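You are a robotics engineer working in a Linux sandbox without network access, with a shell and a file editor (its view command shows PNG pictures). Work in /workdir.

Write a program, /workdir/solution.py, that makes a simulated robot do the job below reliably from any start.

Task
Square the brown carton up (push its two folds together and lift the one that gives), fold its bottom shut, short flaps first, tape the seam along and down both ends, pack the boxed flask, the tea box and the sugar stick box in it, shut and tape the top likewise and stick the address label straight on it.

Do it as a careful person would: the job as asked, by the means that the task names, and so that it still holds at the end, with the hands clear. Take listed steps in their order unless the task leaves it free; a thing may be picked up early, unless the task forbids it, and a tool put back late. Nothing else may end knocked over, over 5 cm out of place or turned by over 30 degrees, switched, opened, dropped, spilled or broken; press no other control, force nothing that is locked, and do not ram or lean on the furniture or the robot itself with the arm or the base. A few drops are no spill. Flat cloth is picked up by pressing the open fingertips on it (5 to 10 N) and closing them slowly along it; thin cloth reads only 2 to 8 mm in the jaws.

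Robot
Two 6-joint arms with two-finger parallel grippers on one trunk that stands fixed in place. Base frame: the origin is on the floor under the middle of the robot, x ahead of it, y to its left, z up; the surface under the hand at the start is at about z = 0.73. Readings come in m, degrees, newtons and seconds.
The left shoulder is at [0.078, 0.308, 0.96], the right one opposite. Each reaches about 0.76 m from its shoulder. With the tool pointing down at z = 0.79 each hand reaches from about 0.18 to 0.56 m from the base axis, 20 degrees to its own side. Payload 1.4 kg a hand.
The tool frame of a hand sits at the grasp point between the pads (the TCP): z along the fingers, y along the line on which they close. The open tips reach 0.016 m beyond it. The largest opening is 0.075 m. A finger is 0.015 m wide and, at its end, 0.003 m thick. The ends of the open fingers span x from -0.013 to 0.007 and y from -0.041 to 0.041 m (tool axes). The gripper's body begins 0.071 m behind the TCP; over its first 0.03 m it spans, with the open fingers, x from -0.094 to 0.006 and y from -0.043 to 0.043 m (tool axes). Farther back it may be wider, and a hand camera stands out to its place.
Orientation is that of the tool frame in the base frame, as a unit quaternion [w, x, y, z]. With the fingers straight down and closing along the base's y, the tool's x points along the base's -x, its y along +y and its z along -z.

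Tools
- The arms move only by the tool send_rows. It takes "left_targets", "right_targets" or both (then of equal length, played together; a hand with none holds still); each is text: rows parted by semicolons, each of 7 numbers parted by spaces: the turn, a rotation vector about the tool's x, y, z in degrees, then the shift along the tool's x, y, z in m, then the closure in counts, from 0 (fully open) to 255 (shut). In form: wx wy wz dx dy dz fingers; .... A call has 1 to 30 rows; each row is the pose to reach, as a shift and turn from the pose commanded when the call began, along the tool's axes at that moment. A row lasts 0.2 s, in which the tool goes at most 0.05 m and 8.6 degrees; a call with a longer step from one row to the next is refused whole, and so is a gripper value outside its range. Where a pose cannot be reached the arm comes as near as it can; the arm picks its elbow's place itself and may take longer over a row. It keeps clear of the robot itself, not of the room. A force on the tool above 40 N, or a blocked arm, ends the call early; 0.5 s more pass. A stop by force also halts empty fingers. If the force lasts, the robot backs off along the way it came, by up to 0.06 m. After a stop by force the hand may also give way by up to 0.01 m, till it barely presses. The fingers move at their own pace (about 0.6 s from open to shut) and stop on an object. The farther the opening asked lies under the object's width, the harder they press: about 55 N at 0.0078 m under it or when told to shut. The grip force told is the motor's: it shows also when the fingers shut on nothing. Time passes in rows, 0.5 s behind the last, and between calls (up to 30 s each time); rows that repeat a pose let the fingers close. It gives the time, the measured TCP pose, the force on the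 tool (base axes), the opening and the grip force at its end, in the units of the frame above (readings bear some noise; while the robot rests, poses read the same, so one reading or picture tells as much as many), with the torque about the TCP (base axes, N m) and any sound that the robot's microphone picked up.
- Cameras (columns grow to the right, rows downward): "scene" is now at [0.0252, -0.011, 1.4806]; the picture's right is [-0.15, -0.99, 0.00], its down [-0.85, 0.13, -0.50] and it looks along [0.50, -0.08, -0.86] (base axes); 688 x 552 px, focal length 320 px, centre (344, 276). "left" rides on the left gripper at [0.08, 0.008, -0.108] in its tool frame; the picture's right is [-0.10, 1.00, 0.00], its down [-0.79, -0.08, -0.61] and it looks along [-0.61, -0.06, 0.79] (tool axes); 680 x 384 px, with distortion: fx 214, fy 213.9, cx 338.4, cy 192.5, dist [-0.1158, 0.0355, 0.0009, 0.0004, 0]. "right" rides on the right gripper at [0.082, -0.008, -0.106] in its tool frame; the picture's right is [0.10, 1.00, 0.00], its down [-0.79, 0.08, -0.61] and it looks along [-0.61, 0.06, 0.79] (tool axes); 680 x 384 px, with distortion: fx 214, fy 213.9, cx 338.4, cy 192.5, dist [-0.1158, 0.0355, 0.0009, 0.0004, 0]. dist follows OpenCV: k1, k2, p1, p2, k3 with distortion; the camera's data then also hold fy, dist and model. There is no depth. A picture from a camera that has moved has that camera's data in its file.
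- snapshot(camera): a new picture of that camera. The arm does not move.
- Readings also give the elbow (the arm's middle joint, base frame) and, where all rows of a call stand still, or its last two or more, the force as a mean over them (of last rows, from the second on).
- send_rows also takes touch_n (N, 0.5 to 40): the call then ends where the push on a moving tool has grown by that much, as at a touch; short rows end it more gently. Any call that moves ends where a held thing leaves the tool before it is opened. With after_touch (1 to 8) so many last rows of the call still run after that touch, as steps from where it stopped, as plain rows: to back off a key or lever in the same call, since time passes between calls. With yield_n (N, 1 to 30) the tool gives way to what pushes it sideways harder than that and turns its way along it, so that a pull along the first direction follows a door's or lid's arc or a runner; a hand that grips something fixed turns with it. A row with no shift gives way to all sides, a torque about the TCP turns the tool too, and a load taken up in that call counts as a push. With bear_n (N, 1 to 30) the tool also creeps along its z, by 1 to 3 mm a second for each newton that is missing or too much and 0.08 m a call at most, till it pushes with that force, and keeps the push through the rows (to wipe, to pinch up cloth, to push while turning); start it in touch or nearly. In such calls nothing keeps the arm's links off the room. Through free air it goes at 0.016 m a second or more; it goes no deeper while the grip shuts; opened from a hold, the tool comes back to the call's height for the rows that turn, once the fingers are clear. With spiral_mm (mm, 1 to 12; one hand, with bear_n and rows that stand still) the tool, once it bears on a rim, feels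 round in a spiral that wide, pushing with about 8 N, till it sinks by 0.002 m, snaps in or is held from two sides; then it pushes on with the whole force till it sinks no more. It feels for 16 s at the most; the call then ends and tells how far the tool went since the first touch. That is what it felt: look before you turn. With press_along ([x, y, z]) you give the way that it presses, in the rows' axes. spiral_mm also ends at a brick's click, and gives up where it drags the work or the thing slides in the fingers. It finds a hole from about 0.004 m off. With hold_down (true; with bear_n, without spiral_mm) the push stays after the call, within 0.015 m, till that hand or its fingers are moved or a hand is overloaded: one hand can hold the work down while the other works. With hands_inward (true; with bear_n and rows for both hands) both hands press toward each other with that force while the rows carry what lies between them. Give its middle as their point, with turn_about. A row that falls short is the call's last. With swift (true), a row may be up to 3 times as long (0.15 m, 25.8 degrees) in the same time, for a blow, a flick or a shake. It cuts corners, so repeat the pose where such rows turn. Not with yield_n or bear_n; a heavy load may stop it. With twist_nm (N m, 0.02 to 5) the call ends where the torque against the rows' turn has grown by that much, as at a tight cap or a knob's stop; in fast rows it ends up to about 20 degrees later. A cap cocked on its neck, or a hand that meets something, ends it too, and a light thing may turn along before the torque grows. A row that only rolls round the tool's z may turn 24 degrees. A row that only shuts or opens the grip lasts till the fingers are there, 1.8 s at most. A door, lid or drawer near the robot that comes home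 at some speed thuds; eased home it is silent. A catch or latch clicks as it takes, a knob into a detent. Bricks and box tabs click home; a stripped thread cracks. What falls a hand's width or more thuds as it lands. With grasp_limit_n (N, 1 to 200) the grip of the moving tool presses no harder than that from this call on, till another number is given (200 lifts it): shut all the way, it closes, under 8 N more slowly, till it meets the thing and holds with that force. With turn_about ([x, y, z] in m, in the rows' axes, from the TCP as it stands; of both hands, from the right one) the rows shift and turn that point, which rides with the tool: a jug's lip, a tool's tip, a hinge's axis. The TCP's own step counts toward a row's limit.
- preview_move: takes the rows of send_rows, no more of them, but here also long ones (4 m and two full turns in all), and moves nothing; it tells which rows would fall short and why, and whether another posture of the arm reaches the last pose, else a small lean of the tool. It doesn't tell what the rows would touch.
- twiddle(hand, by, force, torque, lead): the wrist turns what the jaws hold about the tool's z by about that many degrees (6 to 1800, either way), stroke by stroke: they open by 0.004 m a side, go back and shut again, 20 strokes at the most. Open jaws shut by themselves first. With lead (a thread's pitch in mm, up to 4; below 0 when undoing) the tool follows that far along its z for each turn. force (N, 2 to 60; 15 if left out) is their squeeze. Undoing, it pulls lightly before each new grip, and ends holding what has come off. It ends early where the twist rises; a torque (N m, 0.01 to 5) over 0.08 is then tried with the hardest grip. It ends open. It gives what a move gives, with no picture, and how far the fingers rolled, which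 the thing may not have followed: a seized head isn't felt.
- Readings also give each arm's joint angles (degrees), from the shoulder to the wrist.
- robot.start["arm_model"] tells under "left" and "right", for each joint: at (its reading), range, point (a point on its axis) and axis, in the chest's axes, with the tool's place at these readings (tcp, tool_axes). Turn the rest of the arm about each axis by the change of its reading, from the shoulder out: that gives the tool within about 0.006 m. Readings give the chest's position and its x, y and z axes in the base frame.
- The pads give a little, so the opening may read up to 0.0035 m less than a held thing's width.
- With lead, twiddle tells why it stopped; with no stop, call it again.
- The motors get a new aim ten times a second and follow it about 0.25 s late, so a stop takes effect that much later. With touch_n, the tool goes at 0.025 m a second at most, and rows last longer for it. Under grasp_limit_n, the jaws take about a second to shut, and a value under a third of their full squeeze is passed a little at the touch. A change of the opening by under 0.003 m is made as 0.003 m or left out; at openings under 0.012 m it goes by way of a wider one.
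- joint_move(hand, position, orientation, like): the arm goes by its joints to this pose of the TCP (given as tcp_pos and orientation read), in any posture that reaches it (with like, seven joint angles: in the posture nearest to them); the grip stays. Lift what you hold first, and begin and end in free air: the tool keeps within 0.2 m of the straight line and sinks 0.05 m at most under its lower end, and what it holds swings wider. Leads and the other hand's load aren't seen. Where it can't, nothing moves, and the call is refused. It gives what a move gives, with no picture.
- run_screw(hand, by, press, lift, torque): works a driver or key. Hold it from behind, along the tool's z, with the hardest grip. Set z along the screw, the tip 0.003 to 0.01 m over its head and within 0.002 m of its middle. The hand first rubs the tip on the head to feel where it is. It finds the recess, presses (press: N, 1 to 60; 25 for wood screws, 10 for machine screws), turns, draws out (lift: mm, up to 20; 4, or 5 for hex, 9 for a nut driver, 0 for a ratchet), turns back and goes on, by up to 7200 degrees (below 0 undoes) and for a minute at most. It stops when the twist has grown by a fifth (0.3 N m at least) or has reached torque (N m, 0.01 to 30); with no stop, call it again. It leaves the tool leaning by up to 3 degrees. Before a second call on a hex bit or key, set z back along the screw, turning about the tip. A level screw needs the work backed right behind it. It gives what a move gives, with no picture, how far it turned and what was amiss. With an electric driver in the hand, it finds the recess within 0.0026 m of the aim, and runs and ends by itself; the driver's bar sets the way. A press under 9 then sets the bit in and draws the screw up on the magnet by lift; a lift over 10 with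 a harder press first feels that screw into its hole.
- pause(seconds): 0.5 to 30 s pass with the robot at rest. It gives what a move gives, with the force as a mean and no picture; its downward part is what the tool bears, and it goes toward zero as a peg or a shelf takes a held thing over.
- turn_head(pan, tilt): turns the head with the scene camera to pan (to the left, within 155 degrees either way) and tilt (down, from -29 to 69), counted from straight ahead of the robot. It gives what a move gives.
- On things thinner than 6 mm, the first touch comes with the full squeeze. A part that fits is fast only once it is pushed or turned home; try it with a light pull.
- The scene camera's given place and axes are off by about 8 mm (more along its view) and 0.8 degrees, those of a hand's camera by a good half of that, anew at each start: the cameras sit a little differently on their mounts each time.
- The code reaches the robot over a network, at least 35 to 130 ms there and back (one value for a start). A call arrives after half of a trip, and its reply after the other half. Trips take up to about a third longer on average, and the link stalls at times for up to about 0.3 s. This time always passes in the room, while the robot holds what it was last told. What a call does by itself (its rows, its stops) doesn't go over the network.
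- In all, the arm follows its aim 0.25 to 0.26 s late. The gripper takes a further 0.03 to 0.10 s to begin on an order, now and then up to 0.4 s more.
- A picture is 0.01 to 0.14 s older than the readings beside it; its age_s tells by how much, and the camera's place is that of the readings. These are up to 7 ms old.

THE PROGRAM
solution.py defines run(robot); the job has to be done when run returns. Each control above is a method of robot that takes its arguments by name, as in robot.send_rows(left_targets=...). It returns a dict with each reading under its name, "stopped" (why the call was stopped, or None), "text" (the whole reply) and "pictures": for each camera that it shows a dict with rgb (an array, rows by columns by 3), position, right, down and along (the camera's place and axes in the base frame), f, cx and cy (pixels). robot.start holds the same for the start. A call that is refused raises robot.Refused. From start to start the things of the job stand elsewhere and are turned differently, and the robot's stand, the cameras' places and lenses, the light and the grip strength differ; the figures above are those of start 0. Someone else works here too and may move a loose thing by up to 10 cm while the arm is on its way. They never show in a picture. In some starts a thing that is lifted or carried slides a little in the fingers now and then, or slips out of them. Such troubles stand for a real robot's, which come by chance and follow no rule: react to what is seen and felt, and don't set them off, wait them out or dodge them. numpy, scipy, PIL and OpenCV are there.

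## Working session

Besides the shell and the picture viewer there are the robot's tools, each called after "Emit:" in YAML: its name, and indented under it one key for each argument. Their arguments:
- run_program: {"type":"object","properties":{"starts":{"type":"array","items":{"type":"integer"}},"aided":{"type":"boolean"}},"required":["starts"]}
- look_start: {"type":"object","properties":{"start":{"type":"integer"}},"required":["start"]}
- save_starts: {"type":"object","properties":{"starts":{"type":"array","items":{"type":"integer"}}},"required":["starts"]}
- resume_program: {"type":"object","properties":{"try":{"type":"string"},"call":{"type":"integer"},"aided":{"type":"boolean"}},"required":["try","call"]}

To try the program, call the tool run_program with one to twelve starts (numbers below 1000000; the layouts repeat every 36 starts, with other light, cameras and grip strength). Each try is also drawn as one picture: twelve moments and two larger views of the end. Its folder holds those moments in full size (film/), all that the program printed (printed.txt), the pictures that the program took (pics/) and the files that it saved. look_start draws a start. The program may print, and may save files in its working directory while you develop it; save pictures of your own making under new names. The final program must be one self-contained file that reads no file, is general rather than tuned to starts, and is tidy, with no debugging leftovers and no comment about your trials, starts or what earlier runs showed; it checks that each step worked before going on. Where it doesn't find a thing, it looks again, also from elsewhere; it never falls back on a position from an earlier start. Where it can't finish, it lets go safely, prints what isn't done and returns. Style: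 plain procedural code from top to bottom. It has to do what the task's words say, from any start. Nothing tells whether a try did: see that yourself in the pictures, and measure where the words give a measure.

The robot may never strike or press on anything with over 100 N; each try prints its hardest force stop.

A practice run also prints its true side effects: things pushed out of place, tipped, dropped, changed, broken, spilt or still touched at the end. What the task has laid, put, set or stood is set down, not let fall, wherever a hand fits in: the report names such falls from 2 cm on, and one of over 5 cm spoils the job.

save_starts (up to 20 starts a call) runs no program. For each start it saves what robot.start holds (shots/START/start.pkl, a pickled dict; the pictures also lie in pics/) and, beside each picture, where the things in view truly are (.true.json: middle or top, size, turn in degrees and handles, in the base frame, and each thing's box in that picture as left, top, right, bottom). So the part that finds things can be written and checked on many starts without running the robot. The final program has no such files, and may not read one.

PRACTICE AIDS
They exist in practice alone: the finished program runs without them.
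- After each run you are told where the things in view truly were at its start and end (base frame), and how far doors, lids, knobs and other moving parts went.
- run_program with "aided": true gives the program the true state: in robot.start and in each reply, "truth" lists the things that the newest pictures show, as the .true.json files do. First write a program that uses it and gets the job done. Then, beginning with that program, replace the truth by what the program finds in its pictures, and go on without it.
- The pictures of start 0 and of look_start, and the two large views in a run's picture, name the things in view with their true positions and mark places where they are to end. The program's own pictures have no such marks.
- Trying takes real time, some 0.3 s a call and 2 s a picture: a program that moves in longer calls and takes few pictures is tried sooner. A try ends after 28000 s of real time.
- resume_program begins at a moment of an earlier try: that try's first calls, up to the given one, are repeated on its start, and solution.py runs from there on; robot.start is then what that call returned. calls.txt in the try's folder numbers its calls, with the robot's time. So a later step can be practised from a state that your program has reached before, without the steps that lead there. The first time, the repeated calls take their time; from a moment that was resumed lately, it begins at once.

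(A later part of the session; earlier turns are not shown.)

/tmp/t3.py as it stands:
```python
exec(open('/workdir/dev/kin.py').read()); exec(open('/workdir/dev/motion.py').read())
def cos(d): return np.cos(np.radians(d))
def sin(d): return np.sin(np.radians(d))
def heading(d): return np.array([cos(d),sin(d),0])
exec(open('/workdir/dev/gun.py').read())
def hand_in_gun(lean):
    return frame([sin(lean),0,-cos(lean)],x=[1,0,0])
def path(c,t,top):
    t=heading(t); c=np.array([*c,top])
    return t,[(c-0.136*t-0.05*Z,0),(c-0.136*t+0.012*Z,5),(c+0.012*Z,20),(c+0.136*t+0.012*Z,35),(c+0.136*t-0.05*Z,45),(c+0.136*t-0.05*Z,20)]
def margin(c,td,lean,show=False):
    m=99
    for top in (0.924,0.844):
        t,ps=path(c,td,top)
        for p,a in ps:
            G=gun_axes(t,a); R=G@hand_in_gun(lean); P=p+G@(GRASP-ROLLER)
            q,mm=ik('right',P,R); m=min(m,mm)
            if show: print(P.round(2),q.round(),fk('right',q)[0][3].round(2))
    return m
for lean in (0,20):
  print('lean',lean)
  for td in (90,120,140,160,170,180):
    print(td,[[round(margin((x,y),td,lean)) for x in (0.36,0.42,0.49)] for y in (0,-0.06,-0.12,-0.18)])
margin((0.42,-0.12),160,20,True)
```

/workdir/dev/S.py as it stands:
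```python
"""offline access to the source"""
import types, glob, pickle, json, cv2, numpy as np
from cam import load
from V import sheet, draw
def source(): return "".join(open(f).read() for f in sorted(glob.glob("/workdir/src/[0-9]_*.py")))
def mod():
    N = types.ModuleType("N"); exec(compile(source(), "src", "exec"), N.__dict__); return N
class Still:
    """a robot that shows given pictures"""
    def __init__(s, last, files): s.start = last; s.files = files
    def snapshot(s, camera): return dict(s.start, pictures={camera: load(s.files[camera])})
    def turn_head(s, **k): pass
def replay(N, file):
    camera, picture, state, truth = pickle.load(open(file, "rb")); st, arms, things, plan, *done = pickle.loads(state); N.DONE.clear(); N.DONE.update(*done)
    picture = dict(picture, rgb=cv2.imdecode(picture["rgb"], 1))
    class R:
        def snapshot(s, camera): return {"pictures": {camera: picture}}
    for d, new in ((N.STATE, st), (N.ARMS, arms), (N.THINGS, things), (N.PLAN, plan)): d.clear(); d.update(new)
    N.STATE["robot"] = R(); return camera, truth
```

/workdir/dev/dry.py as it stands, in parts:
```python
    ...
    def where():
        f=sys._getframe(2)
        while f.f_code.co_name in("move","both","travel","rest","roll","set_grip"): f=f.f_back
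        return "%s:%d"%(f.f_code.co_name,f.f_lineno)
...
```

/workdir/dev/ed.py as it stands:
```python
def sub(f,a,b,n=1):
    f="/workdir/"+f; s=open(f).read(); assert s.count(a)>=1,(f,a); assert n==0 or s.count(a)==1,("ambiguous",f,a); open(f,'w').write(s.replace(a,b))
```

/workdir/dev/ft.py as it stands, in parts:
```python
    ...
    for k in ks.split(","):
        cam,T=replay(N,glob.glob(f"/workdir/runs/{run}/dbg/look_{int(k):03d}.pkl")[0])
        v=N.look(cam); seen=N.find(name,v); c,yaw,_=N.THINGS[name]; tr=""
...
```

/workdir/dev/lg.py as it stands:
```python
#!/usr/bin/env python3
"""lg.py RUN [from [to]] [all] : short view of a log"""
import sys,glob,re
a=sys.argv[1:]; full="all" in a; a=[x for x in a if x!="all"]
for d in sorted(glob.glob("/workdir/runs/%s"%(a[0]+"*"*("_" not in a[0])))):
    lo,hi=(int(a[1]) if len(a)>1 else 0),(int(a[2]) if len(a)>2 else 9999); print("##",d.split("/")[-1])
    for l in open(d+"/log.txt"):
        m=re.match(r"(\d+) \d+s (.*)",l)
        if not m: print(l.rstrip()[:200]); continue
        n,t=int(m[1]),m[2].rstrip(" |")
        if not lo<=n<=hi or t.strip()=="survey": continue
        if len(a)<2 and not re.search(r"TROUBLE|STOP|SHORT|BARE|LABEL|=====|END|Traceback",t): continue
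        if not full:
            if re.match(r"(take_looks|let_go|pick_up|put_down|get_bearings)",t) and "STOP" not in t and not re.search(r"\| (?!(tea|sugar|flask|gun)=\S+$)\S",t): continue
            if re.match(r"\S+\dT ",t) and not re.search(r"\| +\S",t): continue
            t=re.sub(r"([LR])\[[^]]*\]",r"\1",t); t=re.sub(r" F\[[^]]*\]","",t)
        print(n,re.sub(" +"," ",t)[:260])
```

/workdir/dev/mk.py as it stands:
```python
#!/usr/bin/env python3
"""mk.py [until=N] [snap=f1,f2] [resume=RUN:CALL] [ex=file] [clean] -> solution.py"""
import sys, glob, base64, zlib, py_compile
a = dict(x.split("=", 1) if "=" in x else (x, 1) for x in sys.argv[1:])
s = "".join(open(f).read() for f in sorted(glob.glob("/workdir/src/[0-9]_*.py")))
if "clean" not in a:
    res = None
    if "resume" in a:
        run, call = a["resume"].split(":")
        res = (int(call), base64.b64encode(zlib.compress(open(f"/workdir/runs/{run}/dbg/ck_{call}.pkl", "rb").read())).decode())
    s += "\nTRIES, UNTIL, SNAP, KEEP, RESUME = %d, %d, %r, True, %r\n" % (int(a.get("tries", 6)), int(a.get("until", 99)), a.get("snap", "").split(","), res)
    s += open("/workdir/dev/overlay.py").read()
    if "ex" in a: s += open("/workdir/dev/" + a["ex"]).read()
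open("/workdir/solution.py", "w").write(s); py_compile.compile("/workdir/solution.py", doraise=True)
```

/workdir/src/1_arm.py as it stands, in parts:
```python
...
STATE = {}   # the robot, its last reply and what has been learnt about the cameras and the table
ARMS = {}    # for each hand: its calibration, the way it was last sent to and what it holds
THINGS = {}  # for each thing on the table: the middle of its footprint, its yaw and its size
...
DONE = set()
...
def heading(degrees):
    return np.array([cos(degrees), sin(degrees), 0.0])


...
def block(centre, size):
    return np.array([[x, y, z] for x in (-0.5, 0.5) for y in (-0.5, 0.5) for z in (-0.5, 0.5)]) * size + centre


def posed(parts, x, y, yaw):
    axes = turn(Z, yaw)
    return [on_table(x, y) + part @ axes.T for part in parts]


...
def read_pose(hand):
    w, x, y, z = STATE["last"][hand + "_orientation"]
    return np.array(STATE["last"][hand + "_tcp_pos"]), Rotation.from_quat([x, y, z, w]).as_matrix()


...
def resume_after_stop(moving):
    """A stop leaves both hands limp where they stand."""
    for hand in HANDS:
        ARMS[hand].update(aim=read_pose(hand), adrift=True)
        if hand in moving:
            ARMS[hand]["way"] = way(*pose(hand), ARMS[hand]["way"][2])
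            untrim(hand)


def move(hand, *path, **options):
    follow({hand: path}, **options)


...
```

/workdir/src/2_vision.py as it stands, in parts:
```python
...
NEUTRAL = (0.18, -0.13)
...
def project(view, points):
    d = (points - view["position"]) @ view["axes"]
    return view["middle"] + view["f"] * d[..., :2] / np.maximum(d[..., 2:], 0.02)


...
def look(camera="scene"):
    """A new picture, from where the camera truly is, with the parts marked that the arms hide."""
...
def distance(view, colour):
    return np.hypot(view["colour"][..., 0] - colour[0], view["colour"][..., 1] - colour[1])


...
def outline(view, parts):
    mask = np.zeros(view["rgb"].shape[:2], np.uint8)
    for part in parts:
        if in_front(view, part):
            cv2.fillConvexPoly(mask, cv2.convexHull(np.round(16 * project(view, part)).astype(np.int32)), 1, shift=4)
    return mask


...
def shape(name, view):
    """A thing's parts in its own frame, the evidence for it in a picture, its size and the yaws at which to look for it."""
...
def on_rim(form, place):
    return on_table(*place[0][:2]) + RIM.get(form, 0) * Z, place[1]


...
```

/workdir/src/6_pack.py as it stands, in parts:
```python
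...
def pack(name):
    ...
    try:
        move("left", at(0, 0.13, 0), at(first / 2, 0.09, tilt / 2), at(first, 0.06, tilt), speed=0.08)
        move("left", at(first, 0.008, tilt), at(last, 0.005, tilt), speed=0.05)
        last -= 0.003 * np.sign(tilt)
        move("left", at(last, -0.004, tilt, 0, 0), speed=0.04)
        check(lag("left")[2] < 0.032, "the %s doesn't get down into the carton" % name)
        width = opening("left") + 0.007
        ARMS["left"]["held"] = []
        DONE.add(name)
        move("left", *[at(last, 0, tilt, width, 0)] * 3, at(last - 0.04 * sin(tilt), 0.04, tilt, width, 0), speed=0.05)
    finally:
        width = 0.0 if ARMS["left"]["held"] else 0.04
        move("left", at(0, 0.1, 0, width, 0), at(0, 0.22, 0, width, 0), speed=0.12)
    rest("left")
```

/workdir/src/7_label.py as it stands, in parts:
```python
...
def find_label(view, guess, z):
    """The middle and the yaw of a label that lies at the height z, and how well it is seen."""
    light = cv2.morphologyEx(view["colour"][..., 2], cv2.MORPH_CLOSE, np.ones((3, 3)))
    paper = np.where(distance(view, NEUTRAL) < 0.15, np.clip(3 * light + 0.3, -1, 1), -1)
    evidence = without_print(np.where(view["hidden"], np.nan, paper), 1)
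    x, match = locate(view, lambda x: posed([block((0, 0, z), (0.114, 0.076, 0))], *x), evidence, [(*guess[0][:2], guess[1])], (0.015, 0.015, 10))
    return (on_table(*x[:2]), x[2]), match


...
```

View /workdir/v/a.png

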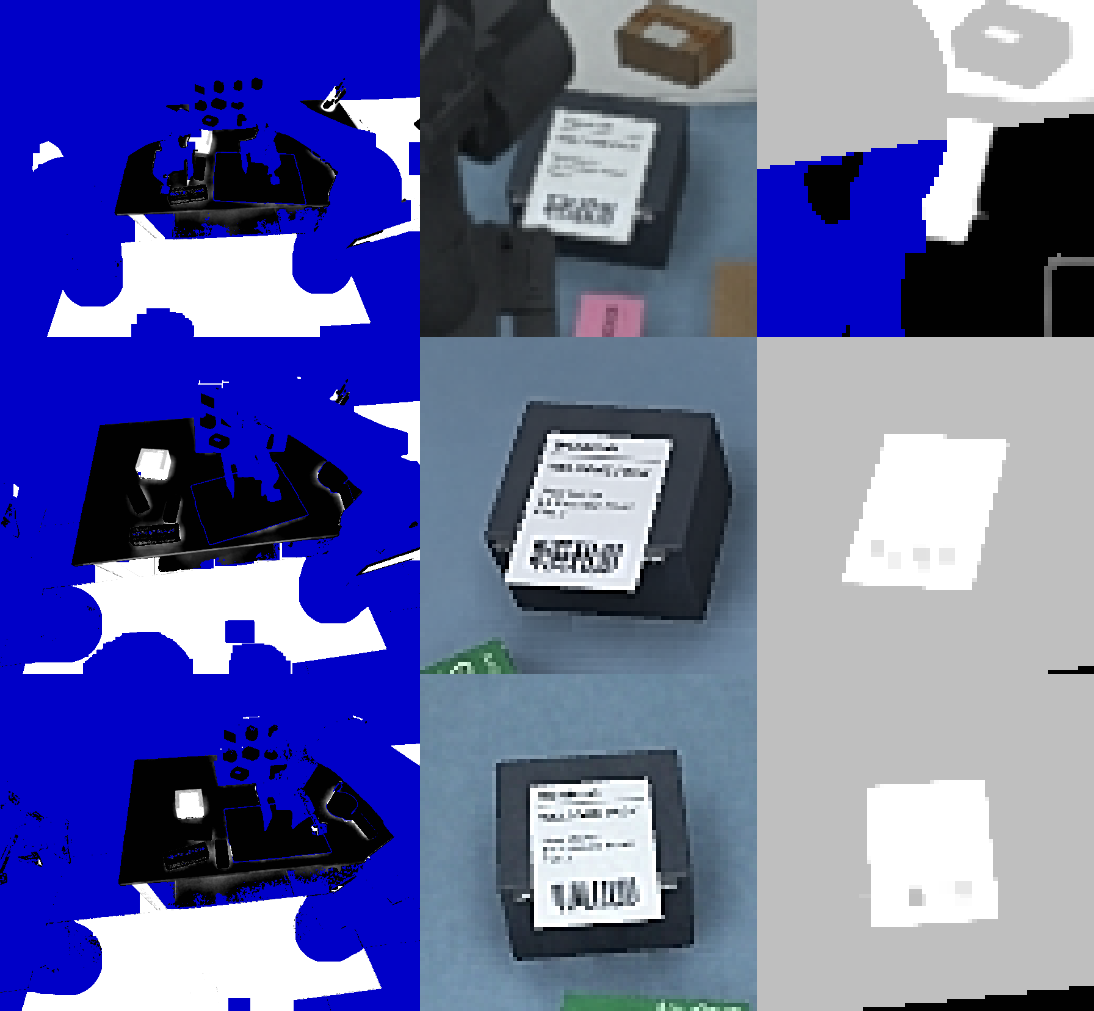

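```bash
cd /workdir/dev; cat > e1.py <<'E'
from ed import sub
sub("src/7_label.py",'''    paper = np.where(distance(view, NEUTRAL) < 0.15, np.clip(3 * light + 0.3, -1, 1), -1)
''','''    near = outline(view, posed([block((0, 0, z), (0.2, 0.16, 0))], *guess[0][:2], guess[1])) > 0
    paper = np.where(near & (distance(view, NEUTRAL) < 0.15), np.clip(3 * light + 0.3, -1, 1), -1)
''')
E
python e1.py; export OMP_NUM_THREADS=1 OPENBLAS_NUM_THREADS=1; python t3.py feeder 1 15 16 18 19 22 24 25 30 31 32 33 35; cd ..; python dev/lg.py 098_start13 248 260 all | cut -c1-220;  python dev/lg.py 098_start0 55 66 all | cut -c1-220; python dev/lg.py 098_start9 30 40 all | cut -c1-220
```

```text
1 fee0.67 L0.95(-1,0,-0.2);  15 fee0.72 L0.91(0,2,-0.2);  16 fee0.70 L0.95(0,2,0.1);  18 fee0.66(9,0,0) L0.93(2,0,-1.1);  19 fee0.75(8,3,-1) L0.92(0,0,-1.2);  22 fee0.67 L0.93(-3,1,0.7);  24 fee0.72 L0.97(1,2,-0.1);  25 fee0.63 L0.93(0,0,0.6);  30 fee0.65 L0.95(-3,0,-0.3);  31 fee0.67 L0.95(1,2,0.2);  32 fee0.73 L0.95(0,2,0.6);  33 fee0.73 L0.93(-1,0,-1.0);  35 fee0.65 L0.93(-3,0,-0.2)
## 098_start13
248  carton recognise_carton:806 upright 0.84 [472,-118] 85 sh4 err [-52,-11] 85 bottom up:0.75 on end:0.84 upright:0.84
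248 ===== 6 pack the flask real 520s
249  carton prepare:1861 upright 0.85 [472,-116] 86 sh4 err [-52,-9] 86
250  plan 1.3s
251 pick_up:932T |L[510,242,842] e[1,3,2] r0 F[0,0,2] o74.9
252  find [flask 0.77 [491,246] -22 err [-3,3] 0]
253 pick_up:940 |L[506,240,822] e[0,0,2] r0 F[0,0,1] o74.9 | flask=[553,190,757,158,0]
254 pick_up:942 |L[517,239,797] e[11,0,17] r3 F[-3,1,8] o74.9 | flask=[572,176,757,158,0]
254 TROUBLE pick_up:943 the fingers don't get down beside the flask
256 let_go:992 |L[487,253,864] e[4,0,0] r0 F[3,-1,-1] o74.9
257 stand_back:1911T |L[203,560,1019] e[3,0,-1] r0 F[1,2,0] o74.9
258  carton recognise_carton:806 upright 0.85 [472,-115] 86 sh3 bottom up:0.75 on end:0.83 upright:0.85
258 ===== 6 pack the flask real 535s
259  carton prepare:1861 upright 0.85 [472,-114] 86 sh3
260  survey [flask 0.68 [574,178] -22 err [2,2] 0]
260  plan 1.3s
## 098_start0
55 put_down:968 |L[297,206,776] e[-2,-1,0] r1 F[2,2,-1] o53.4 | flask=[295,208,757,-77,1]
56 put_down:972 |L[297,206,777] e[-2,-1,-3] r1 F[0,0,-3] o74.9
57 put_down:973 |L[297,207,848] e[-1,0,-2] r1 F[-1,-1,-1] o74.9
58 pick_up:932T |L[428,177,830] e[-4,1,2] r0 F[-3,2,-1] o74.9
59  find [tea 0.90 [433,175] 1 err [3,3] 0]
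60 pick_up:940 |L[432,175,811] e[-1,0,3] r0 F[-4,1,1] o74.9
61 pick_up:942 |L[433,176,767] e[1,0,-1] r0 F[0,0,1] o74.9
62 pick_up:944 |L[431,176,765] e[-1,1,-3] r0 F[0,-1,1] o51.2
63 pick_up:950 |L[431,176,815] e[0,0,0] r0 F[-2,1,0] o33.3 | STOP stopped in row 5 (left hand): the held thing left the tool; the commanded pose is now the measured one
65 put_down:960T |L[433,176,845] e[1,1,2] r0 F[3,-2,0] o6.7
## 098_start9
30  calib right [-1.0,0.7,-0.7,3.1,-2.1,0.7] [11,-2,0] [-8,3,0,-10,3,1]
30 ===== 1 square the carton real 37s
31  plan gun=[420,-500]65(0.8) shut upright=[475,-150]5(0.8) tape upright=[480,-150]55(0.4) shut bottom up=[435,-150]5(0.8) tape bottom up=[480,-90]60(0.6) pack=[420,-60]35(0.8) on end=[430,-110]0(0.6) square=[444,-105]1
32 pick_up:932T |L[502,125,822] e[-1,0,1] r0 F[-4,3,0] o75.1 | sugar=[552,109,747,-1,0]
33  find [sugar 0.86 [554,109] 0 err [2,0] 1]
34 pick_up:936T |L[201,561,1020] e[1,1,0] r0 F[1,1,1] o75.1
35 TROUBLE pick_up:938 the sugar was moved
37  find
37 ===== 1 square the carton real 61s
38  plan 0.9s
39 pick_up:932T |L[558,113,825] e[0,1,4] r0 F[2,0,0] o75.1
40  find [sugar 0.87 [553,110] -0 err [1,1] 1]
```

```bash
cd /workdir/dev; cat > e1.py <<'E'
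from ed import sub
sub("src/1_arm.py",'''        ARMS[hand].update(aim=read_pose(hand), adrift=True)
        if hand in moving:''','''        ARMS[hand].update(aim=read_pose(hand), adrift=True)
        if "(%s hand): the held thing left" % hand in STATE["last"]["stopped"]:
            ARMS[hand]["held"] = []
        if hand in moving:''')
sub("src/6_pack.py",'''        DONE.add(name)
        move("left", *[at''','''        move("left", *[at''')
sub("src/6_pack.py",'''        width = 0.0 if ARMS["left"]["held"] else 0.04
''','''        width = 0.0 if ARMS["left"]["held"] else 0.04
        if width:
            DONE.add(name)
''')
E
python e1.py; cd ..; python dev/mk.py tries=3; python dev/lg.py 098_start9 95 160 | cut -c1-200 | head -50
```

```text
## 098_start9
97  find
98 drag:1015 |R e[0,2,4] r0 o75.1
99 drag:1019 |R e[-2,2,1] r0 o74.8
100 drag:1020 |R e[-3,1,1] r1 o74.8
101 drag:1021 |R e[-4,0,-8] r1 o75.1
106  find
107 pop_open:1089 |L e[0,0,1] r0 o0.0 |R e[1,0,2] r0 o19.1
108 pop_open:1091 |L e[-1,1,1] r0 o0.0 |R e[-1,1,-2] r1 o19.1
109 pop_open:1094 |L e[-1,1,1] r0 o0.0 |R e[1,-1,1] r0 o18.6 | C=[437,-3,732,-84,0]
110 pop_open:1099 |L e[-1,2,2] r0 o0.0 |R e[-6,3,-6] r2 o18.6 | C=[435,6,771,-86,19]
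111 pop_open:1101 |L e[-1,1,2] r0 o0.0 |R e[-6,5,-3] r2 o18.6 | lw=5
112 pop_open:1101 |L e[0,1,3] r0 o0.0 |R e[-12,31,3] r7 o19.1 | C=[434,0,745,-86,6] lw=40
113 over_fold:1111 |L e[0,2,2] r0 o0.0 |R e[-3,2,6] r1 o0.0 | C=[432,-2,733,-84,1] lw=101
114 over_fold:1112 |L e[-1,0,-5] r1 o0.0 |R e[-3,2,6] r1 o0.0
116 over_fold:1115 |R e[0,19,0] r3 o0.0 | C=[439,-33,732,-85,0] lw=106
117 over_fold:1117 |R e[-1,1,-6] r1 o0.0 | lw=86
120  carton recognise_carton:806 lying 0.84 [443,-42] 6 sh-1 lying:0.90 bottom up:0.44 lying:0.84 bottom up:0.75
120 ===== 2 stand it bottom up real 192s
121  carton prepare:1861 lying 0.84 [443,-41] 6 sh-1
122  survey [tea 0.68 [518,295] -19 err [3,3] -1]
122  plan 0.8s
124  find [sugar 0.89 [511,402] 10 err [0,2] 0]
129  find
129  find
129  find
131  find
131  find
131  find
137  find [tea 0.87 [515,292] -18 err [0,0] 0]
142  find
142  find
142  find [sugar 0.68 [544,416] -28 err [5,6] 2]
144  find
144  find
144  find
151  carton stand_up:1162 lying 0.84 [443,-41] 6 sh-1
153  carton confirm_carton:785 lying 0.86 [443,-41] 6 sh-1
154 stand_up:1170 |R e[0,1,0] r0 o17.7 | C=[455,-27,777,-86,20]
155 stand_up:1171 |R e[1,3,5] r1 o3.5 | C=[445,-26,781,-85,24] kb=-6 ft=5
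156 stand_up:1173 |R e[2,3,3] r1 o3.2 | C=[301,-136,848,-86,59] kb=-2 ft=2 lw=81
157 stand_up:1174 |R e[5,3,13] r3 o3.2 | C=[331,-135,860,-86,74] kb=10
158 stand_up:1176 |R e[2,-1,3] r1 o75.1 | kb=1
160  carton recognise_carton:806 bottom up 0.86 [465,-139] 4 sh-8 err [8,-13] 0 lying:0.74 bottom up:0.86
160 ===== 3 shut and tape the bottom real 252s
```

Emit:
run_program:
  starts: [22,5,19,10,4,7]
  aided: true

```text
start 22: the program ran to its end; ended at 1291 s after 680 calls; force stops 0; side effects: none; picture: runs/099_start22/film.png
truly, at the start (base frame, m): brown carton middle [0.445, -0.163, 0.732], turned -85.0 degrees; boxed flask middle [0.38, 0.192, 0.757], turned -95.0 degrees; brown carton inside top [0.401, -0.167, 0.818], turned -85.0 degrees; tea box middle [0.498, 0.166, 0.751], turned -114.0 degrees; sugar stick box middle [0.627, 0.003, 0.747], turned 144.0 degrees; address label middle [0.614, 0.207, 0.805], turned -104.0 degrees; brown carton left bottom flap middle [0.353, -0.136, 0.739], turned to 0.0 degrees (shut 90.0, open 0.0); brown carton front bottom flap middle [0.352, -0.171, 0.732], turned to 0.0 degrees (shut 90.0, open 0.0); brown carton left wall middle [0.442, -0.128, 0.739], turned to 2.0 degrees (shut 90.0, open 0.0); brown carton back bottom flap middle [0.366, -0.34, 0.742], turned to 0.0 degrees (shut 90.0, open 0.0); brown carton left top flap middle [0.532, -0.12, 0.739], turned to 0.0 degrees (shut 90.0, open 0.0); brown carton back wall middle [0.459, -0.332, 0.742], turned to 178.0 degrees (shut 90.0, open 0.0); brown carton front top flap middle [0.539, -0.155, 0.732], turned to 0.0 degrees (shut 90.0, open 0.0); brown carton back top flap middle [0.553, -0.324, 0.742], turned to 0.0 degrees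 (shut 90.0, open 0.0)
truly, at the end (base frame, m): brown carton middle [0.431, -0.229, 0.782], turned 151.0 degrees; brown carton inside top [0.473, -0.154, 0.738], turned 151.0 degrees; sugar stick box middle [0.499, -0.23, 0.755], turned 153.0 degrees; address label middle [0.488, -0.116, 0.835], turned -119.0 degrees; red tape gun middle [0.528, -0.547, 0.759], turned 14.0 degrees
truly, parts that move: brown carton left bottom flap turns from 90 (shut) to 0 (open) degrees: 0 at the start, -0.9 to 149.1 on the way, 89.8 at the end; brown carton front bottom flap turns from 90 (shut) to 0 (open) degrees: 0 at the start, -1.5 to 90.3 on the way, 90 at the end; brown carton left wall turns from 90 (shut) to 0 (open) degrees: 2 at the start, 2 to 108.4 on the way, 87.9 at the end; brown carton back bottom flap turns from 90 (shut) to 0 (open) degrees: 0 at the start, -7.5 to 90.3 on the way, 90 at the end; brown carton left top flap turns from 90 (shut) to 0 (open) degrees: 0 at the start, -2.1 to 115.2 on the way, 90 at the end; brown carton back wall turns from 90 (shut) to 0 (open) degrees: 178 at the start, 71.6 to 178 on the way, 92.1 at the end; brown carton front top flap turns from 90 (shut) to 0 (open) degrees: 0 at the start, -1.5 to 90.3 on the way, 90.2 at the end; brown carton back top flap turns from 90 (shut) to 0 (open) degrees: 0 at the start, -0.9 to 90.3 on the way, 90.3 at the end
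Trying to shut and tape the bottom: the tape has a gap.
Trying to pack the flask: stopped in row 6 (left hand): the held thing left the tool; the commanded pose is now the measured one.
Trying to shut and tape the top: the tape has a gap.
Trying to shut and tape the top: the tape has a gap.
The carton is packed, taped and labelled.

start 5: the program ran to its end; ended at 1050 s after 572 calls; force stops 0; side effects: sugar stick box was let fall 2 cm into its place; picture: runs/099_start5/film.png
truly, at the start (base frame, m): boxed flask middle [0.371, 0.077, 0.757], turned -84.0 degrees; brown carton inside top [0.427, -0.161, 0.818], turned -96.0 degrees; tea box middle [0.565, 0.171, 0.751], turned -99.0 degrees; sugar stick box middle [0.512, 0.023, 0.747], turned -8.0 degrees; address label middle [0.649, 0.028, 0.805], turned -103.0 degrees; brown carton front bottom flap middle [0.378, -0.156, 0.732], turned to 0.0 degrees (shut 90.0, open 0.0); brown carton left bottom flap middle [0.386, -0.121, 0.739], turned to 0.0 degrees (shut 90.0, open 0.0); brown carton back bottom flap middle [0.361, -0.325, 0.742], turned to 0.0 degrees (shut 90.0, open 0.0); brown carton left wall middle [0.475, -0.131, 0.739], turned to 2.0 degrees (shut 90.0, open 0.0); brown carton back wall middle [0.454, -0.335, 0.742], turned to 178.0 degrees (shut 90.0, open 0.0); brown carton left top flap middle [0.564, -0.14, 0.739], turned to 0.0 degrees (shut 90.0, open 0.0); brown carton front top flap middle [0.565, -0.175, 0.732], turned to 0.0 degrees (shut 90.0, open 0.0); brown carton back top flap middle [0.547, -0.344, 0.742], turned to 0.0 degrees (shut 90.0, open 0.0); label feeder middle [0.674, 0.022, 0.767], turned -103.0 degrees
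truly, at the end (base frame, m): brown carton middle [0.464, -0.206, 0.782], turned 151.0 degrees; brown carton inside top [0.505, -0.129, 0.738], turned 151.0 degrees; sugar stick box middle [0.53, -0.201, 0.755], turned -29.0 degrees; address label middle [0.649, 0.028, 0.805], turned -103.0 degrees; red tape gun middle [0.444, -0.481, 0.759], turned 65.0 degrees
truly, parts that move: brown carton front bottom flap turns from 90 (shut) to 0 (open) degrees: 0 at the start, -0.4 to 90.3 on the way, 90 at the end; brown carton left bottom flap turns from 90 (shut) to 0 (open) degrees: 0 at the start, -0.9 to 127 on the way, 89.8 at the end; brown carton back bottom flap turns from 90 (shut) to 0 (open) degrees: 0 at the start, -8.5 to 90.3 on the way, 90 at the end; brown carton left wall turns from 90 (shut) to 0 (open) degrees: 2 at the start, 2 to 104.9 on the way, 87.8 at the end; brown carton back wall turns from 90 (shut) to 0 (open) degrees: 178 at the start, 75.1 to 178 on the way, 92.2 at the end; brown carton left top flap turns from 90 (shut) to 0 (open) degrees: 0 at the start, -3.3 to 115.1 on the way, 90 at the end; brown carton front top flap turns from 90 (shut) to 0 (open) degrees: 0 at the start, -3.2 to 90.3 on the way, 90.2 at the end; brown carton back top flap turns from 90 (shut) to 0 (open) degrees: 0 at the start, -1.6 to 90.3 on the way, 90.3 at the end
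Trying to square the carton: stopped in row 6 (left hand): the held thing left the tool; the commanded pose is now the measured one.
Trying to pack the sugar: the sugar isn't in the jaws.
Trying to shut and tape the top: the tape has a gap.
Trying to shut and tape the top: the tape has a gap.
Trying to shut and tape the top: the tape has a gap.
Not done: shut and tape the top, put the gun back, stick the label on.

start 19: the program ran to its end; ended at 1009 s after 505 calls; force stops 0; side effects: none; picture: runs/099_start19/film.png
truly, at the start (base frame, m): brown carton middle [0.433, -0.255, 0.732], turned -88.0 degrees; boxed flask middle [0.329, 0.039, 0.757], turned -86.0 degrees; brown carton inside top [0.389, -0.257, 0.818], turned -88.0 degrees; tea box middle [0.446, 0.152, 0.751], turned 112.0 degrees; sugar stick box middle [0.445, -0.055, 0.747], turned 18.0 degrees; address label middle [0.581, -0.009, 0.805], turned -71.0 degrees; brown carton left bottom flap middle [0.342, -0.224, 0.739], turned to 0.0 degrees (shut 90.0, open 0.0); brown carton front bottom flap middle [0.34, -0.259, 0.732], turned to 0.0 degrees (shut 90.0, open 0.0); brown carton left wall middle [0.432, -0.22, 0.739], turned to 2.0 degrees (shut 90.0, open 0.0); brown carton back bottom flap middle [0.346, -0.429, 0.742], turned to 0.0 degrees (shut 90.0, open 0.0); brown carton back wall middle [0.44, -0.425, 0.742], turned to 178.0 degrees (shut 90.0, open 0.0); brown carton left top flap middle [0.522, -0.217, 0.739], turned to 0.0 degrees (shut 90.0, open 0.0); brown carton front top flap middle [0.527, -0.252, 0.732], turned to 0.0 degrees (shut 90.0, open 0.0); brown carton back top flap middle [0.534, -0.422, 0.742], turned to 0.0 degrees (shut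 90.0, open 0.0); label feeder middle [0.605, -0.001, 0.767], turned -71.0 degrees
truly, at the end (base frame, m): brown carton middle [0.42, -0.388, 0.782], turned 156.0 degrees; sugar stick box middle [0.493, -0.384, 0.755], turned -24.0 degrees; address label middle [0.472, -0.268, 0.835], turned -115.0 degrees; brown carton front top flap middle [0.438, -0.349, 0.833], turned to 90.2 degrees (shut 90.0, open 0.0); brown carton right top flap middle [0.384, -0.277, 0.829], turned to 90.0 degrees (shut 90.0, open 0.0); brown carton right wall middle [0.344, -0.259, 0.782], turned to 89.9 degrees (shut 90.0, open 0.0); brown carton back top flap middle [0.473, -0.269, 0.833], turned to 90.2 degrees (shut 90.0, open 0.0); red tape gun middle [0.529, -0.67, 0.759], turned 1.0 degrees
truly, parts that move: brown carton left bottom flap turns from 90 (shut) to 0 (open) degrees: 0 at the start, 0 to 122.7 on the way, 89.8 at the end; brown carton front bottom flap turns from 90 (shut) to 0 (open) degrees: 0 at the start, -0.5 to 90.3 on the way, 90 at the end; brown carton left wall turns from 90 (shut) to 0 (open) degrees: 2 at the start, 2 to 135 on the way, 89.9 at the end; brown carton back bottom flap turns from 90 (shut) to 0 (open) degrees: 0 at the start, -8.2 to 90.3 on the way, 90 at the end; brown carton back wall turns from 90 (shut) to 0 (open) degrees: 178 at the start, 45 to 178 on the way, 90.1 at the end; brown carton left top flap turns from 90 (shut) to 0 (open) degrees: 0 at the start, -5.4 to 112.9 on the way, 90 at the end; brown carton front top flap turns from 90 (shut) to 0 (open) degrees: 0 at the start, -1.6 to 90.3 on the way, 90.2 at the end; brown carton back top flap turns from 90 (shut) to 0 (open) degrees: 0 at the start, -1.1 to 90.3 on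 the way, 90.2 at the end
Trying to square the carton: something lies where the flask is to go.
The carton is packed, taped and labelled.

start 10: the program ran to its end; ended at 221 s after 133 calls; force stops 0; side effects: none; picture: runs/099_start10/film.png
truly, at the start (base frame, m): brown carton middle [0.296, -0.214, 0.732], turned -83.0 degrees; boxed flask middle [0.263, 0.082, 0.757], turned -78.0 degrees; brown carton inside top [0.252, -0.219, 0.818], turned -83.0 degrees; tea box middle [0.392, 0.043, 0.751], turned -12.0 degrees; sugar stick box middle [0.541, -0.094, 0.747], turned 30.0 degrees; address label middle [0.539, 0.059, 0.805], turned -86.0 degrees; brown carton left wall middle [0.292, -0.179, 0.739], turned to 2.0 degrees (shut 90.0, open 0.0); brown carton left top flap middle [0.381, -0.168, 0.739], turned to 0.0 degrees (shut 90.0, open 0.0); brown carton front top flap middle [0.389, -0.203, 0.732], turned to 0.0 degrees (shut 90.0, open 0.0); brown carton left bottom flap middle [0.203, -0.189, 0.739], turned to 0.0 degrees (shut 90.0, open 0.0); brown carton front bottom flap middle [0.203, -0.225, 0.732], turned to 0.0 degrees (shut 90.0, open 0.0); brown carton back wall middle [0.316, -0.382, 0.742], turned to 178.0 degrees (shut 90.0, open 0.0); brown carton back top flap middle [0.409, -0.372, 0.742], turned to 0.0 degrees (shut 90.0, open 0.0); brown carton back bottom flap middle [0.223, -0.393, 0.742], turned to 0.0 degrees (shut 90.0, open 0.0); label feeder middle [0.565, 0.061, 0.767], turned -86.0 degrees
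truly, at the end (base frame, m): brown carton middle [0.296, -0.214, 0.736], turned -83.0 degrees; boxed flask middle [0.317, 0.187, 0.757], turned -46.0 degrees; brown carton inside top [0.252, -0.222, 0.823], turned -83.0 degrees; tea box middle [0.579, 0.222, 0.751], turned -34.0 degrees; sugar stick box middle [0.451, 0.206, 0.747], turned 103.0 degrees; address label middle [0.539, 0.059, 0.805], turned -86.0 degrees; brown carton back bottom flap middle [0.223, -0.394, 0.74], turned to 0.0 degrees (shut 90.0, open 0.0); brown carton back wall middle [0.316, -0.383, 0.74], turned to 178.0 degrees (shut 90.0, open 0.0); red tape gun middle [0.423, -0.503, 0.766], turned 65.0 degrees; brown carton back top flap middle [0.409, -0.372, 0.74], turned to 0.3 degrees (shut 90.0, open 0.0); brown carton front bottom flap middle [0.203, -0.225, 0.736], turned to -0.0 degrees (shut 90.0, open 0.0)
truly, parts that move: brown carton left wall turns from 90 (shut) to 0 (open) degrees: 2 at the start, 2 to 2 on the way, 2 at the end; brown carton left top flap turns from 90 (shut) to 0 (open) degrees: 0 at the start, 0 to 0 on the way, 0 at the end; brown carton front top flap turns from 90 (shut) to 0 (open) degrees: 0 at the start, 0 to 0 on the way, 0 at the end; brown carton left bottom flap turns from 90 (shut) to 0 (open) degrees: 0 at the start, 0 to 0 on the way, 0 at the end; brown carton front bottom flap turns from 90 (shut) to 0 (open) degrees: 0 at the start, 0 to 0 on the way, -0 at the end; brown carton back wall turns from 90 (shut) to 0 (open) degrees: 178 at the start, 178 to 178 on the way, 178 at the end; brown carton back top flap turns from 90 (shut) to 0 (open) degrees: 0 at the start, 0 to 0.4 on the way, 0.3 at the end; brown carton back bottom flap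 turns from 90 (shut) to 0 (open) degrees: 0 at the start, 0 to 0 on the way, 0 at the end
Trying to square the carton: the carton was moved.
Trying to shut and tape the bottom: the left hand doesn't get there.
Drawing the left hand back: the left arm doesn't reach.
Trying to shut and tape the bottom: the carton isn't seen.
Trying to shut and tape the bottom: the carton isn't seen.
Not done: shut and tape the bottom, lay it on its end, stand it upright, pack the flask, pack the tea, pack the sugar, shut and tape the top, put the gun back, stick the label on.

start 4: the program ran to its end; ended at 685 s after 356 calls; force stops 0; side effects: none; picture: runs/099_start4/film.png
truly, at the start (base frame, m): boxed flask middle [0.274, 0.046, 0.757], turned -90.0 degrees; brown carton inside top [0.403, -0.241, 0.818], turned -108.0 degrees; tea box middle [0.39, 0.109, 0.751], turned 17.0 degrees; sugar stick box middle [0.439, -0.071, 0.747], turned -12.0 degrees; address label middle [0.536, 0.096, 0.805], turned -121.0 degrees; brown carton front bottom flap middle [0.356, -0.226, 0.732], turned to 0.0 degrees (shut 90.0, open 0.0); brown carton left bottom flap middle [0.371, -0.193, 0.739], turned to 0.0 degrees (shut 90.0, open 0.0); brown carton back bottom flap middle [0.302, -0.387, 0.742], turned to 0.0 degrees (shut 90.0, open 0.0); brown carton right bottom flap middle [0.295, -0.421, 0.735], turned to -0.0 degrees (shut 90.0, open 0.0); brown carton left wall middle [0.456, -0.222, 0.739], turned to 2.0 degrees (shut 90.0, open 0.0); brown carton back wall middle [0.391, -0.416, 0.742], turned to 178.0 degrees (shut 90.0, open 0.0); brown carton front top flap middle [0.534, -0.285, 0.732], turned to 0.0 degrees (shut 90.0, open 0.0);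 brown carton left top flap middle [0.541, -0.25, 0.739], turned to 0.0 degrees (shut 90.0, open 0.0); brown carton back top flap middle [0.48, -0.446, 0.742], turned to 0.0 degrees (shut 90.0, open 0.0)
truly, at the end (base frame, m): brown carton middle [0.574, -0.181, 0.853], turned 98.0 degrees; boxed flask middle [0.244, 0.208, 0.757], turned -77.0 degrees; brown carton inside top [0.605, -0.089, 0.856], turned 98.0 degrees; tea box middle [0.342, 0.25, 0.751], turned -48.0 degrees; sugar stick box middle [0.468, 0.235, 0.747], turned -52.0 degrees; address label middle [0.536, 0.096, 0.805], turned -120.0 degrees; red tape gun middle [0.426, -0.486, 0.759], turned 66.0 degrees
truly, parts that move: brown carton front bottom flap turns from 90 (shut) to 0 (open) degrees: 0 at the start, -0.8 to 90.3 on the way, 90.2 at the end; brown carton left bottom flap turns from 90 (shut) to 0 (open) degrees: 0 at the start, 0 to 126.9 on the way, 90 at the end; brown carton back bottom flap turns from 90 (shut) to 0 (open) degrees: 0 at the start, -7.3 to 90.3 on the way, 90.2 at the end; brown carton right bottom flap turns from 90 (shut) to 0 (open) degrees: -0 at the start, -0 to 120.1 on the way, 90 at the end; brown carton left wall turns from 90 (shut) to 0 (open) degrees: 2 at the start, 2 to 103.8 on the way, 88.3 at the end; brown carton back wall turns from 90 (shut) to 0 (open) degrees: 178 at the start, 76.2 to 178 on the way, 91.7 at the end; brown carton front top flap turns from 90 (shut) to 0 (open) degrees: 0 at the start, -4.7 to 4.8 on the way, 1 at the end; brown carton left top flap turns from 90 (shut) to 0 (open) degrees: 0 at the start, 0 to 0.1 on the way, 0.1 at the end
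Trying to square the carton: the sugar was moved.
Trying to shut and tape the bottom: the tape has a gap.
Trying to lay it on its end: the carton was moved.
Trying to lay it on its end: the carton was moved.
Not done: lay it on its end, stand it upright, pack the flask, pack the tea, pack the sugar, shut and tape the top, put the gun back, stick the label on.

start 7: the program ran to its end; ended at 800 s after 400 calls; force stops 0; side effects: none; picture: runs/099_start7/film.png
truly, at the start (base frame, m): brown carton middle [0.433, -0.155, 0.732], turned -85.0 degrees; boxed flask middle [0.375, 0.236, 0.757], turned 98.0 degrees; brown carton inside top [0.388, -0.159, 0.818], turned -85.0 degrees; tea box middle [0.51, 0.205, 0.751], turned 96.0 degrees; sugar stick box middle [0.418, 0.051, 0.747], turned 24.0 degrees; address label middle [0.653, 0.177, 0.805], turned -79.0 degrees; brown carton left bottom flap middle [0.34, -0.128, 0.739], turned to 0.0 degrees (shut 90.0, open 0.0); brown carton front bottom flap middle [0.339, -0.163, 0.732], turned to 0.0 degrees (shut 90.0, open 0.0); brown carton left wall middle [0.429, -0.12, 0.739], turned to 2.0 degrees (shut 90.0, open 0.0); brown carton back bottom flap middle [0.354, -0.332, 0.742], turned to 0.0 degrees (shut 90.0, open 0.0); brown carton back wall middle [0.448, -0.324, 0.742], turned to 178.0 degrees (shut 90.0, open 0.0); brown carton left top flap middle [0.519, -0.111, 0.739], turned to 0.0 degrees (shut 90.0, open 0.0); brown carton front top flap middle [0.526, -0.146, 0.732], turned to 0.0 degrees (shut 90.0, open 0.0); brown carton back top flap middle [0.541, -0.315, 0.742], turned to 0.0 degrees (shut 90.0, open 0.0)
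truly, at the end (base frame, m): brown carton middle [0.388, -0.223, 0.782], turned 141.0 degrees; boxed flask middle [0.494, -0.123, 0.764], turned 142.0 degrees; brown carton inside top [0.442, -0.155, 0.738], turned 141.0 degrees; tea box middle [0.434, -0.145, 0.758], turned 141.0 degrees; sugar stick box middle [0.453, -0.237, 0.755], turned -40.0 degrees; address label middle [0.653, 0.177, 0.805], turned -79.0 degrees; red tape gun middle [0.43, -0.508, 0.759], turned 58.0 degrees; brown carton front top flap middle [0.41, -0.196, 0.859], turned to 52.4 degrees (shut 90.0, open 0.0)
truly, parts that move: brown carton left bottom flap turns from 90 (shut) to 0 (open) degrees: 0 at the start, -0.2 to 124.6 on the way, 89.7 at the end; brown carton front bottom flap turns from 90 (shut) to 0 (open) degrees: 0 at the start, -1.1 to 90 on the way, 90 at the end; brown carton left wall turns from 90 (shut) to 0 (open) degrees: 2 at the start, 2 to 107 on the way, 87.8 at the end; brown carton back bottom flap turns from 90 (shut) to 0 (open) degrees: 0 at the start, -8.4 to 90.3 on the way, 90 at the end; brown carton back wall turns from 90 (shut) to 0 (open) degrees: 178 at the start, 73 to 178 on the way, 92.2 at the end; brown carton left top flap turns from 90 (shut) to 0 (open) degrees: 0 at the start, -3.3 to 115.2 on the way, 88.9 at the end; brown carton front top flap turns from 90 (shut) to 0 (open) degrees: 0 at the start, -2.6 to 88.6 on the way, 52.4 at the end; brown carton back top flap turns from 90 (shut) to 0 (open) degrees: 0 at the start, -1.2 to 90.3 on the way, 53 at the end
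starting the strip: stopped in row 1 (left hand): the arm was blocked (hand on something outside); the commanded pose is now the measured one
Trying to shut and tape the top: stopped in row 4 (left hand): the arm was blocked (hand on something outside); the commanded pose is now the measured one.
Drawing the left hand back: the left hand doesn't get there.
Trying to shut and tape the top: the right hand doesn't get there.
Trying to shut and tape the top: the right hand doesn't get there.
Not done: shut and tape the top, put the gun back, stick the label on.
```

```bash
cd /workdir
python dev/lg.py 099 | grep -v "=====" | cut -c1-190
```

```text
## 099_start10
84 TROUBLE confirm_carton:790 the carton was moved
125 TROUBLE square_by_short_flaps:1318 the left hand doesn't get there
126 TROUBLE command:209 the left arm doesn't reach
127 let_go:1006 |L e[17,-76,-6] r17 o60.0 | STOP the left arm doesn't reach
130 TROUBLE recognise_carton:820 the carton isn't seen
132 TROUBLE recognise_carton:820 the carton isn't seen
133 END real 263s
## 099_start19
56 TROUBLE put_down:976 something lies where the flask is to go
263  BARE 0
265  BARE 0
452  BARE 0
454  BARE 0
483  LABEL 0.93 [581,-9] 19 true [581,-9,805] -71
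505  LABEL 0.96 [470,-267] -25 true [472,-268,835] -115
505 END real 1264s
## 099_start22
228  BARE 20
230  BARE 0
231 TROUBLE shut_and_tape:1592 the tape has a gap
294  BARE 0
296  BARE 0
335 pick_up:964 |L e[0,0,0] r0 o42.3 | flask=[346,300,757,95,0] STOP stopped in row 6 (left hand): the held thing left the tool; the commanded pose is now the measured one
504  BARE 20
506  BARE 0
507 TROUBLE shut_and_tape:1592 the tape has a gap
570  BARE 22
572  BARE 0
573 TROUBLE shut_and_tape:1592 the tape has a gap
635  BARE 22
637  BARE 0
658  LABEL 0.94 [611,208] -13 true [614,207,805] -104
680  LABEL 0.91 [484,-115] -29 true [488,-116,835] -119
680 END real 1801s
## 099_start4
35 TROUBLE pick_up:952 the sugar was moved
246  BARE 12
248  BARE 0
249 TROUBLE shut_and_tape:1592 the tape has a gap
313  BARE 0
315  BARE 0
323 SHORT lay_on_end:1227 right row 2 (row 2: the arm would meet the robot's body; short by 0.003 m and 0.0 degrees)
324 SHORT lay_on_end:1227 right row 1 (row 1: the arm would meet the robot's body; short by 0.014 m and 0.0 degrees)
338 TROUBLE confirm_carton:790 the carton was moved
351 TROUBLE confirm_carton:790 the carton was moved
356 END real 849s
## 099_start5
37 pick_up:964 |L e[0,0,0] r0 o30.1 | sugar=[507,27,747,-8,0] STOP stopped in row 6 (left hand): the held thing left the tool; the commanded pose is now the measured one
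235  BARE 0
237  BARE 0
310 TROUBLE pick_up:959 the sugar isn't in the jaws
435  BARE 40
437  BARE 0
438 TROUBLE shut_and_tape:1592 the tape has a gap
501  BARE 38
503  BARE 0
504 TROUBLE shut_and_tape:1592 the tape has a gap
568  BARE 38
570  BARE 0
571 TROUBLE shut_and_tape:1592 the tape has a gap
572 END real 1468s
## 099_start7
209  BARE 0
211  BARE 0
358 start_strip:1478 |L e[0,0,0] r0 o44.8 |R e[-3,-5,-26] r4 o21.8 | C=[389,-228,782,143,90] gun=[593,-280,896,170,88] kt=53 ft=65 rip STOP stopped in row 1 (left hand): the arm was blocked 
360 start_strip:1488 |L e[0,0,0] r0 o44.8 |R e[-3,-10,-42] r7 o21.8 | gun=[591,-286,880,-175,85] ft=74 snap STOP stopped in row 4 (left hand): the arm was blocked (hand on something outside)
371 TROUBLE stand_back:1928 the left hand doesn't get there
374 SHORT let_go:1006 left row 8 (row 8: joint 4 at its end (1 is at the shoulder); short by 0.007 m and 0.0 degrees)
383 TROUBLE fold_long_flaps:1361 the right hand doesn't get there
395 TROUBLE fold_long_flaps:1361 the right hand doesn't get there
400 END real 980s
```

View /workdir/runs/099_start19/film.png

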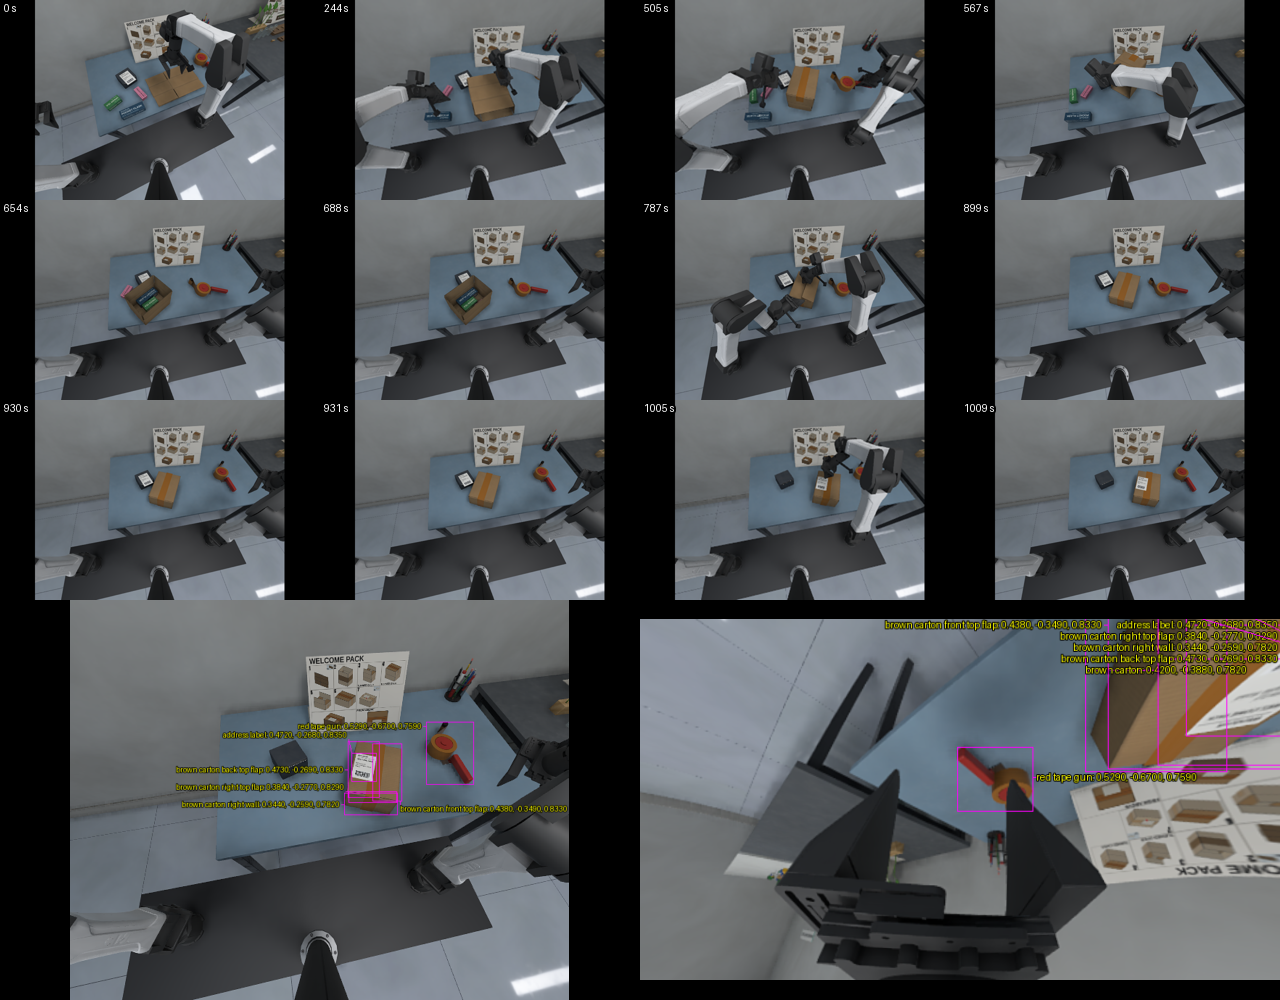

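```bash
cd /workdir; cat > dev/tp.py <<'E'
"""tp.py RUN:CALL,.. : enlarged carton crops from saved looks"""
from S import *
import sys
N=mod(); ims=[]
for arg in sys.argv[1:]:
    run,_,ks=arg.partition(":")
    for k in ks.split(","):
        cam,T=replay(N,f"/workdir/runs/{run}/dbg/look_{int(k):03d}.pkl"); v=N.look(cam); box=N.on_rim(N.STATE["form"],N.THINGS["carton"])
        r=70 if cam=="scene" else 130
        u=np.clip(N.project(v,box[0]-.02*N.Z-(cam!="scene")*.1235*N.heading(box[1]+90)).astype(int),r,np.array(v["rgb"].shape[1::-1])-r)
        im=cv2.resize(v["rgb"][u[1]-r:u[1]+r,u[0]-r:u[0]+r],(350,350),interpolation=cv2.INTER_CUBIC); cv2.putText(im,run[4:]+":"+k,(3,14),0,.45,(255,255,0)); ims.append(im)
while len(ims)%4: ims.append(ims[0]*0)
cv2.imwrite("/workdir/v/a.png",np.vstack([np.hstack(ims[i:i+4]) for i in range(0,len(ims),4)])[...,::-1])
E
cd dev; python tp.py 099_start22:228,294,504,635 099_start4:246,313 099_start5:435,568 099_start19:263,265,452,454
```

```text
(no output)
```

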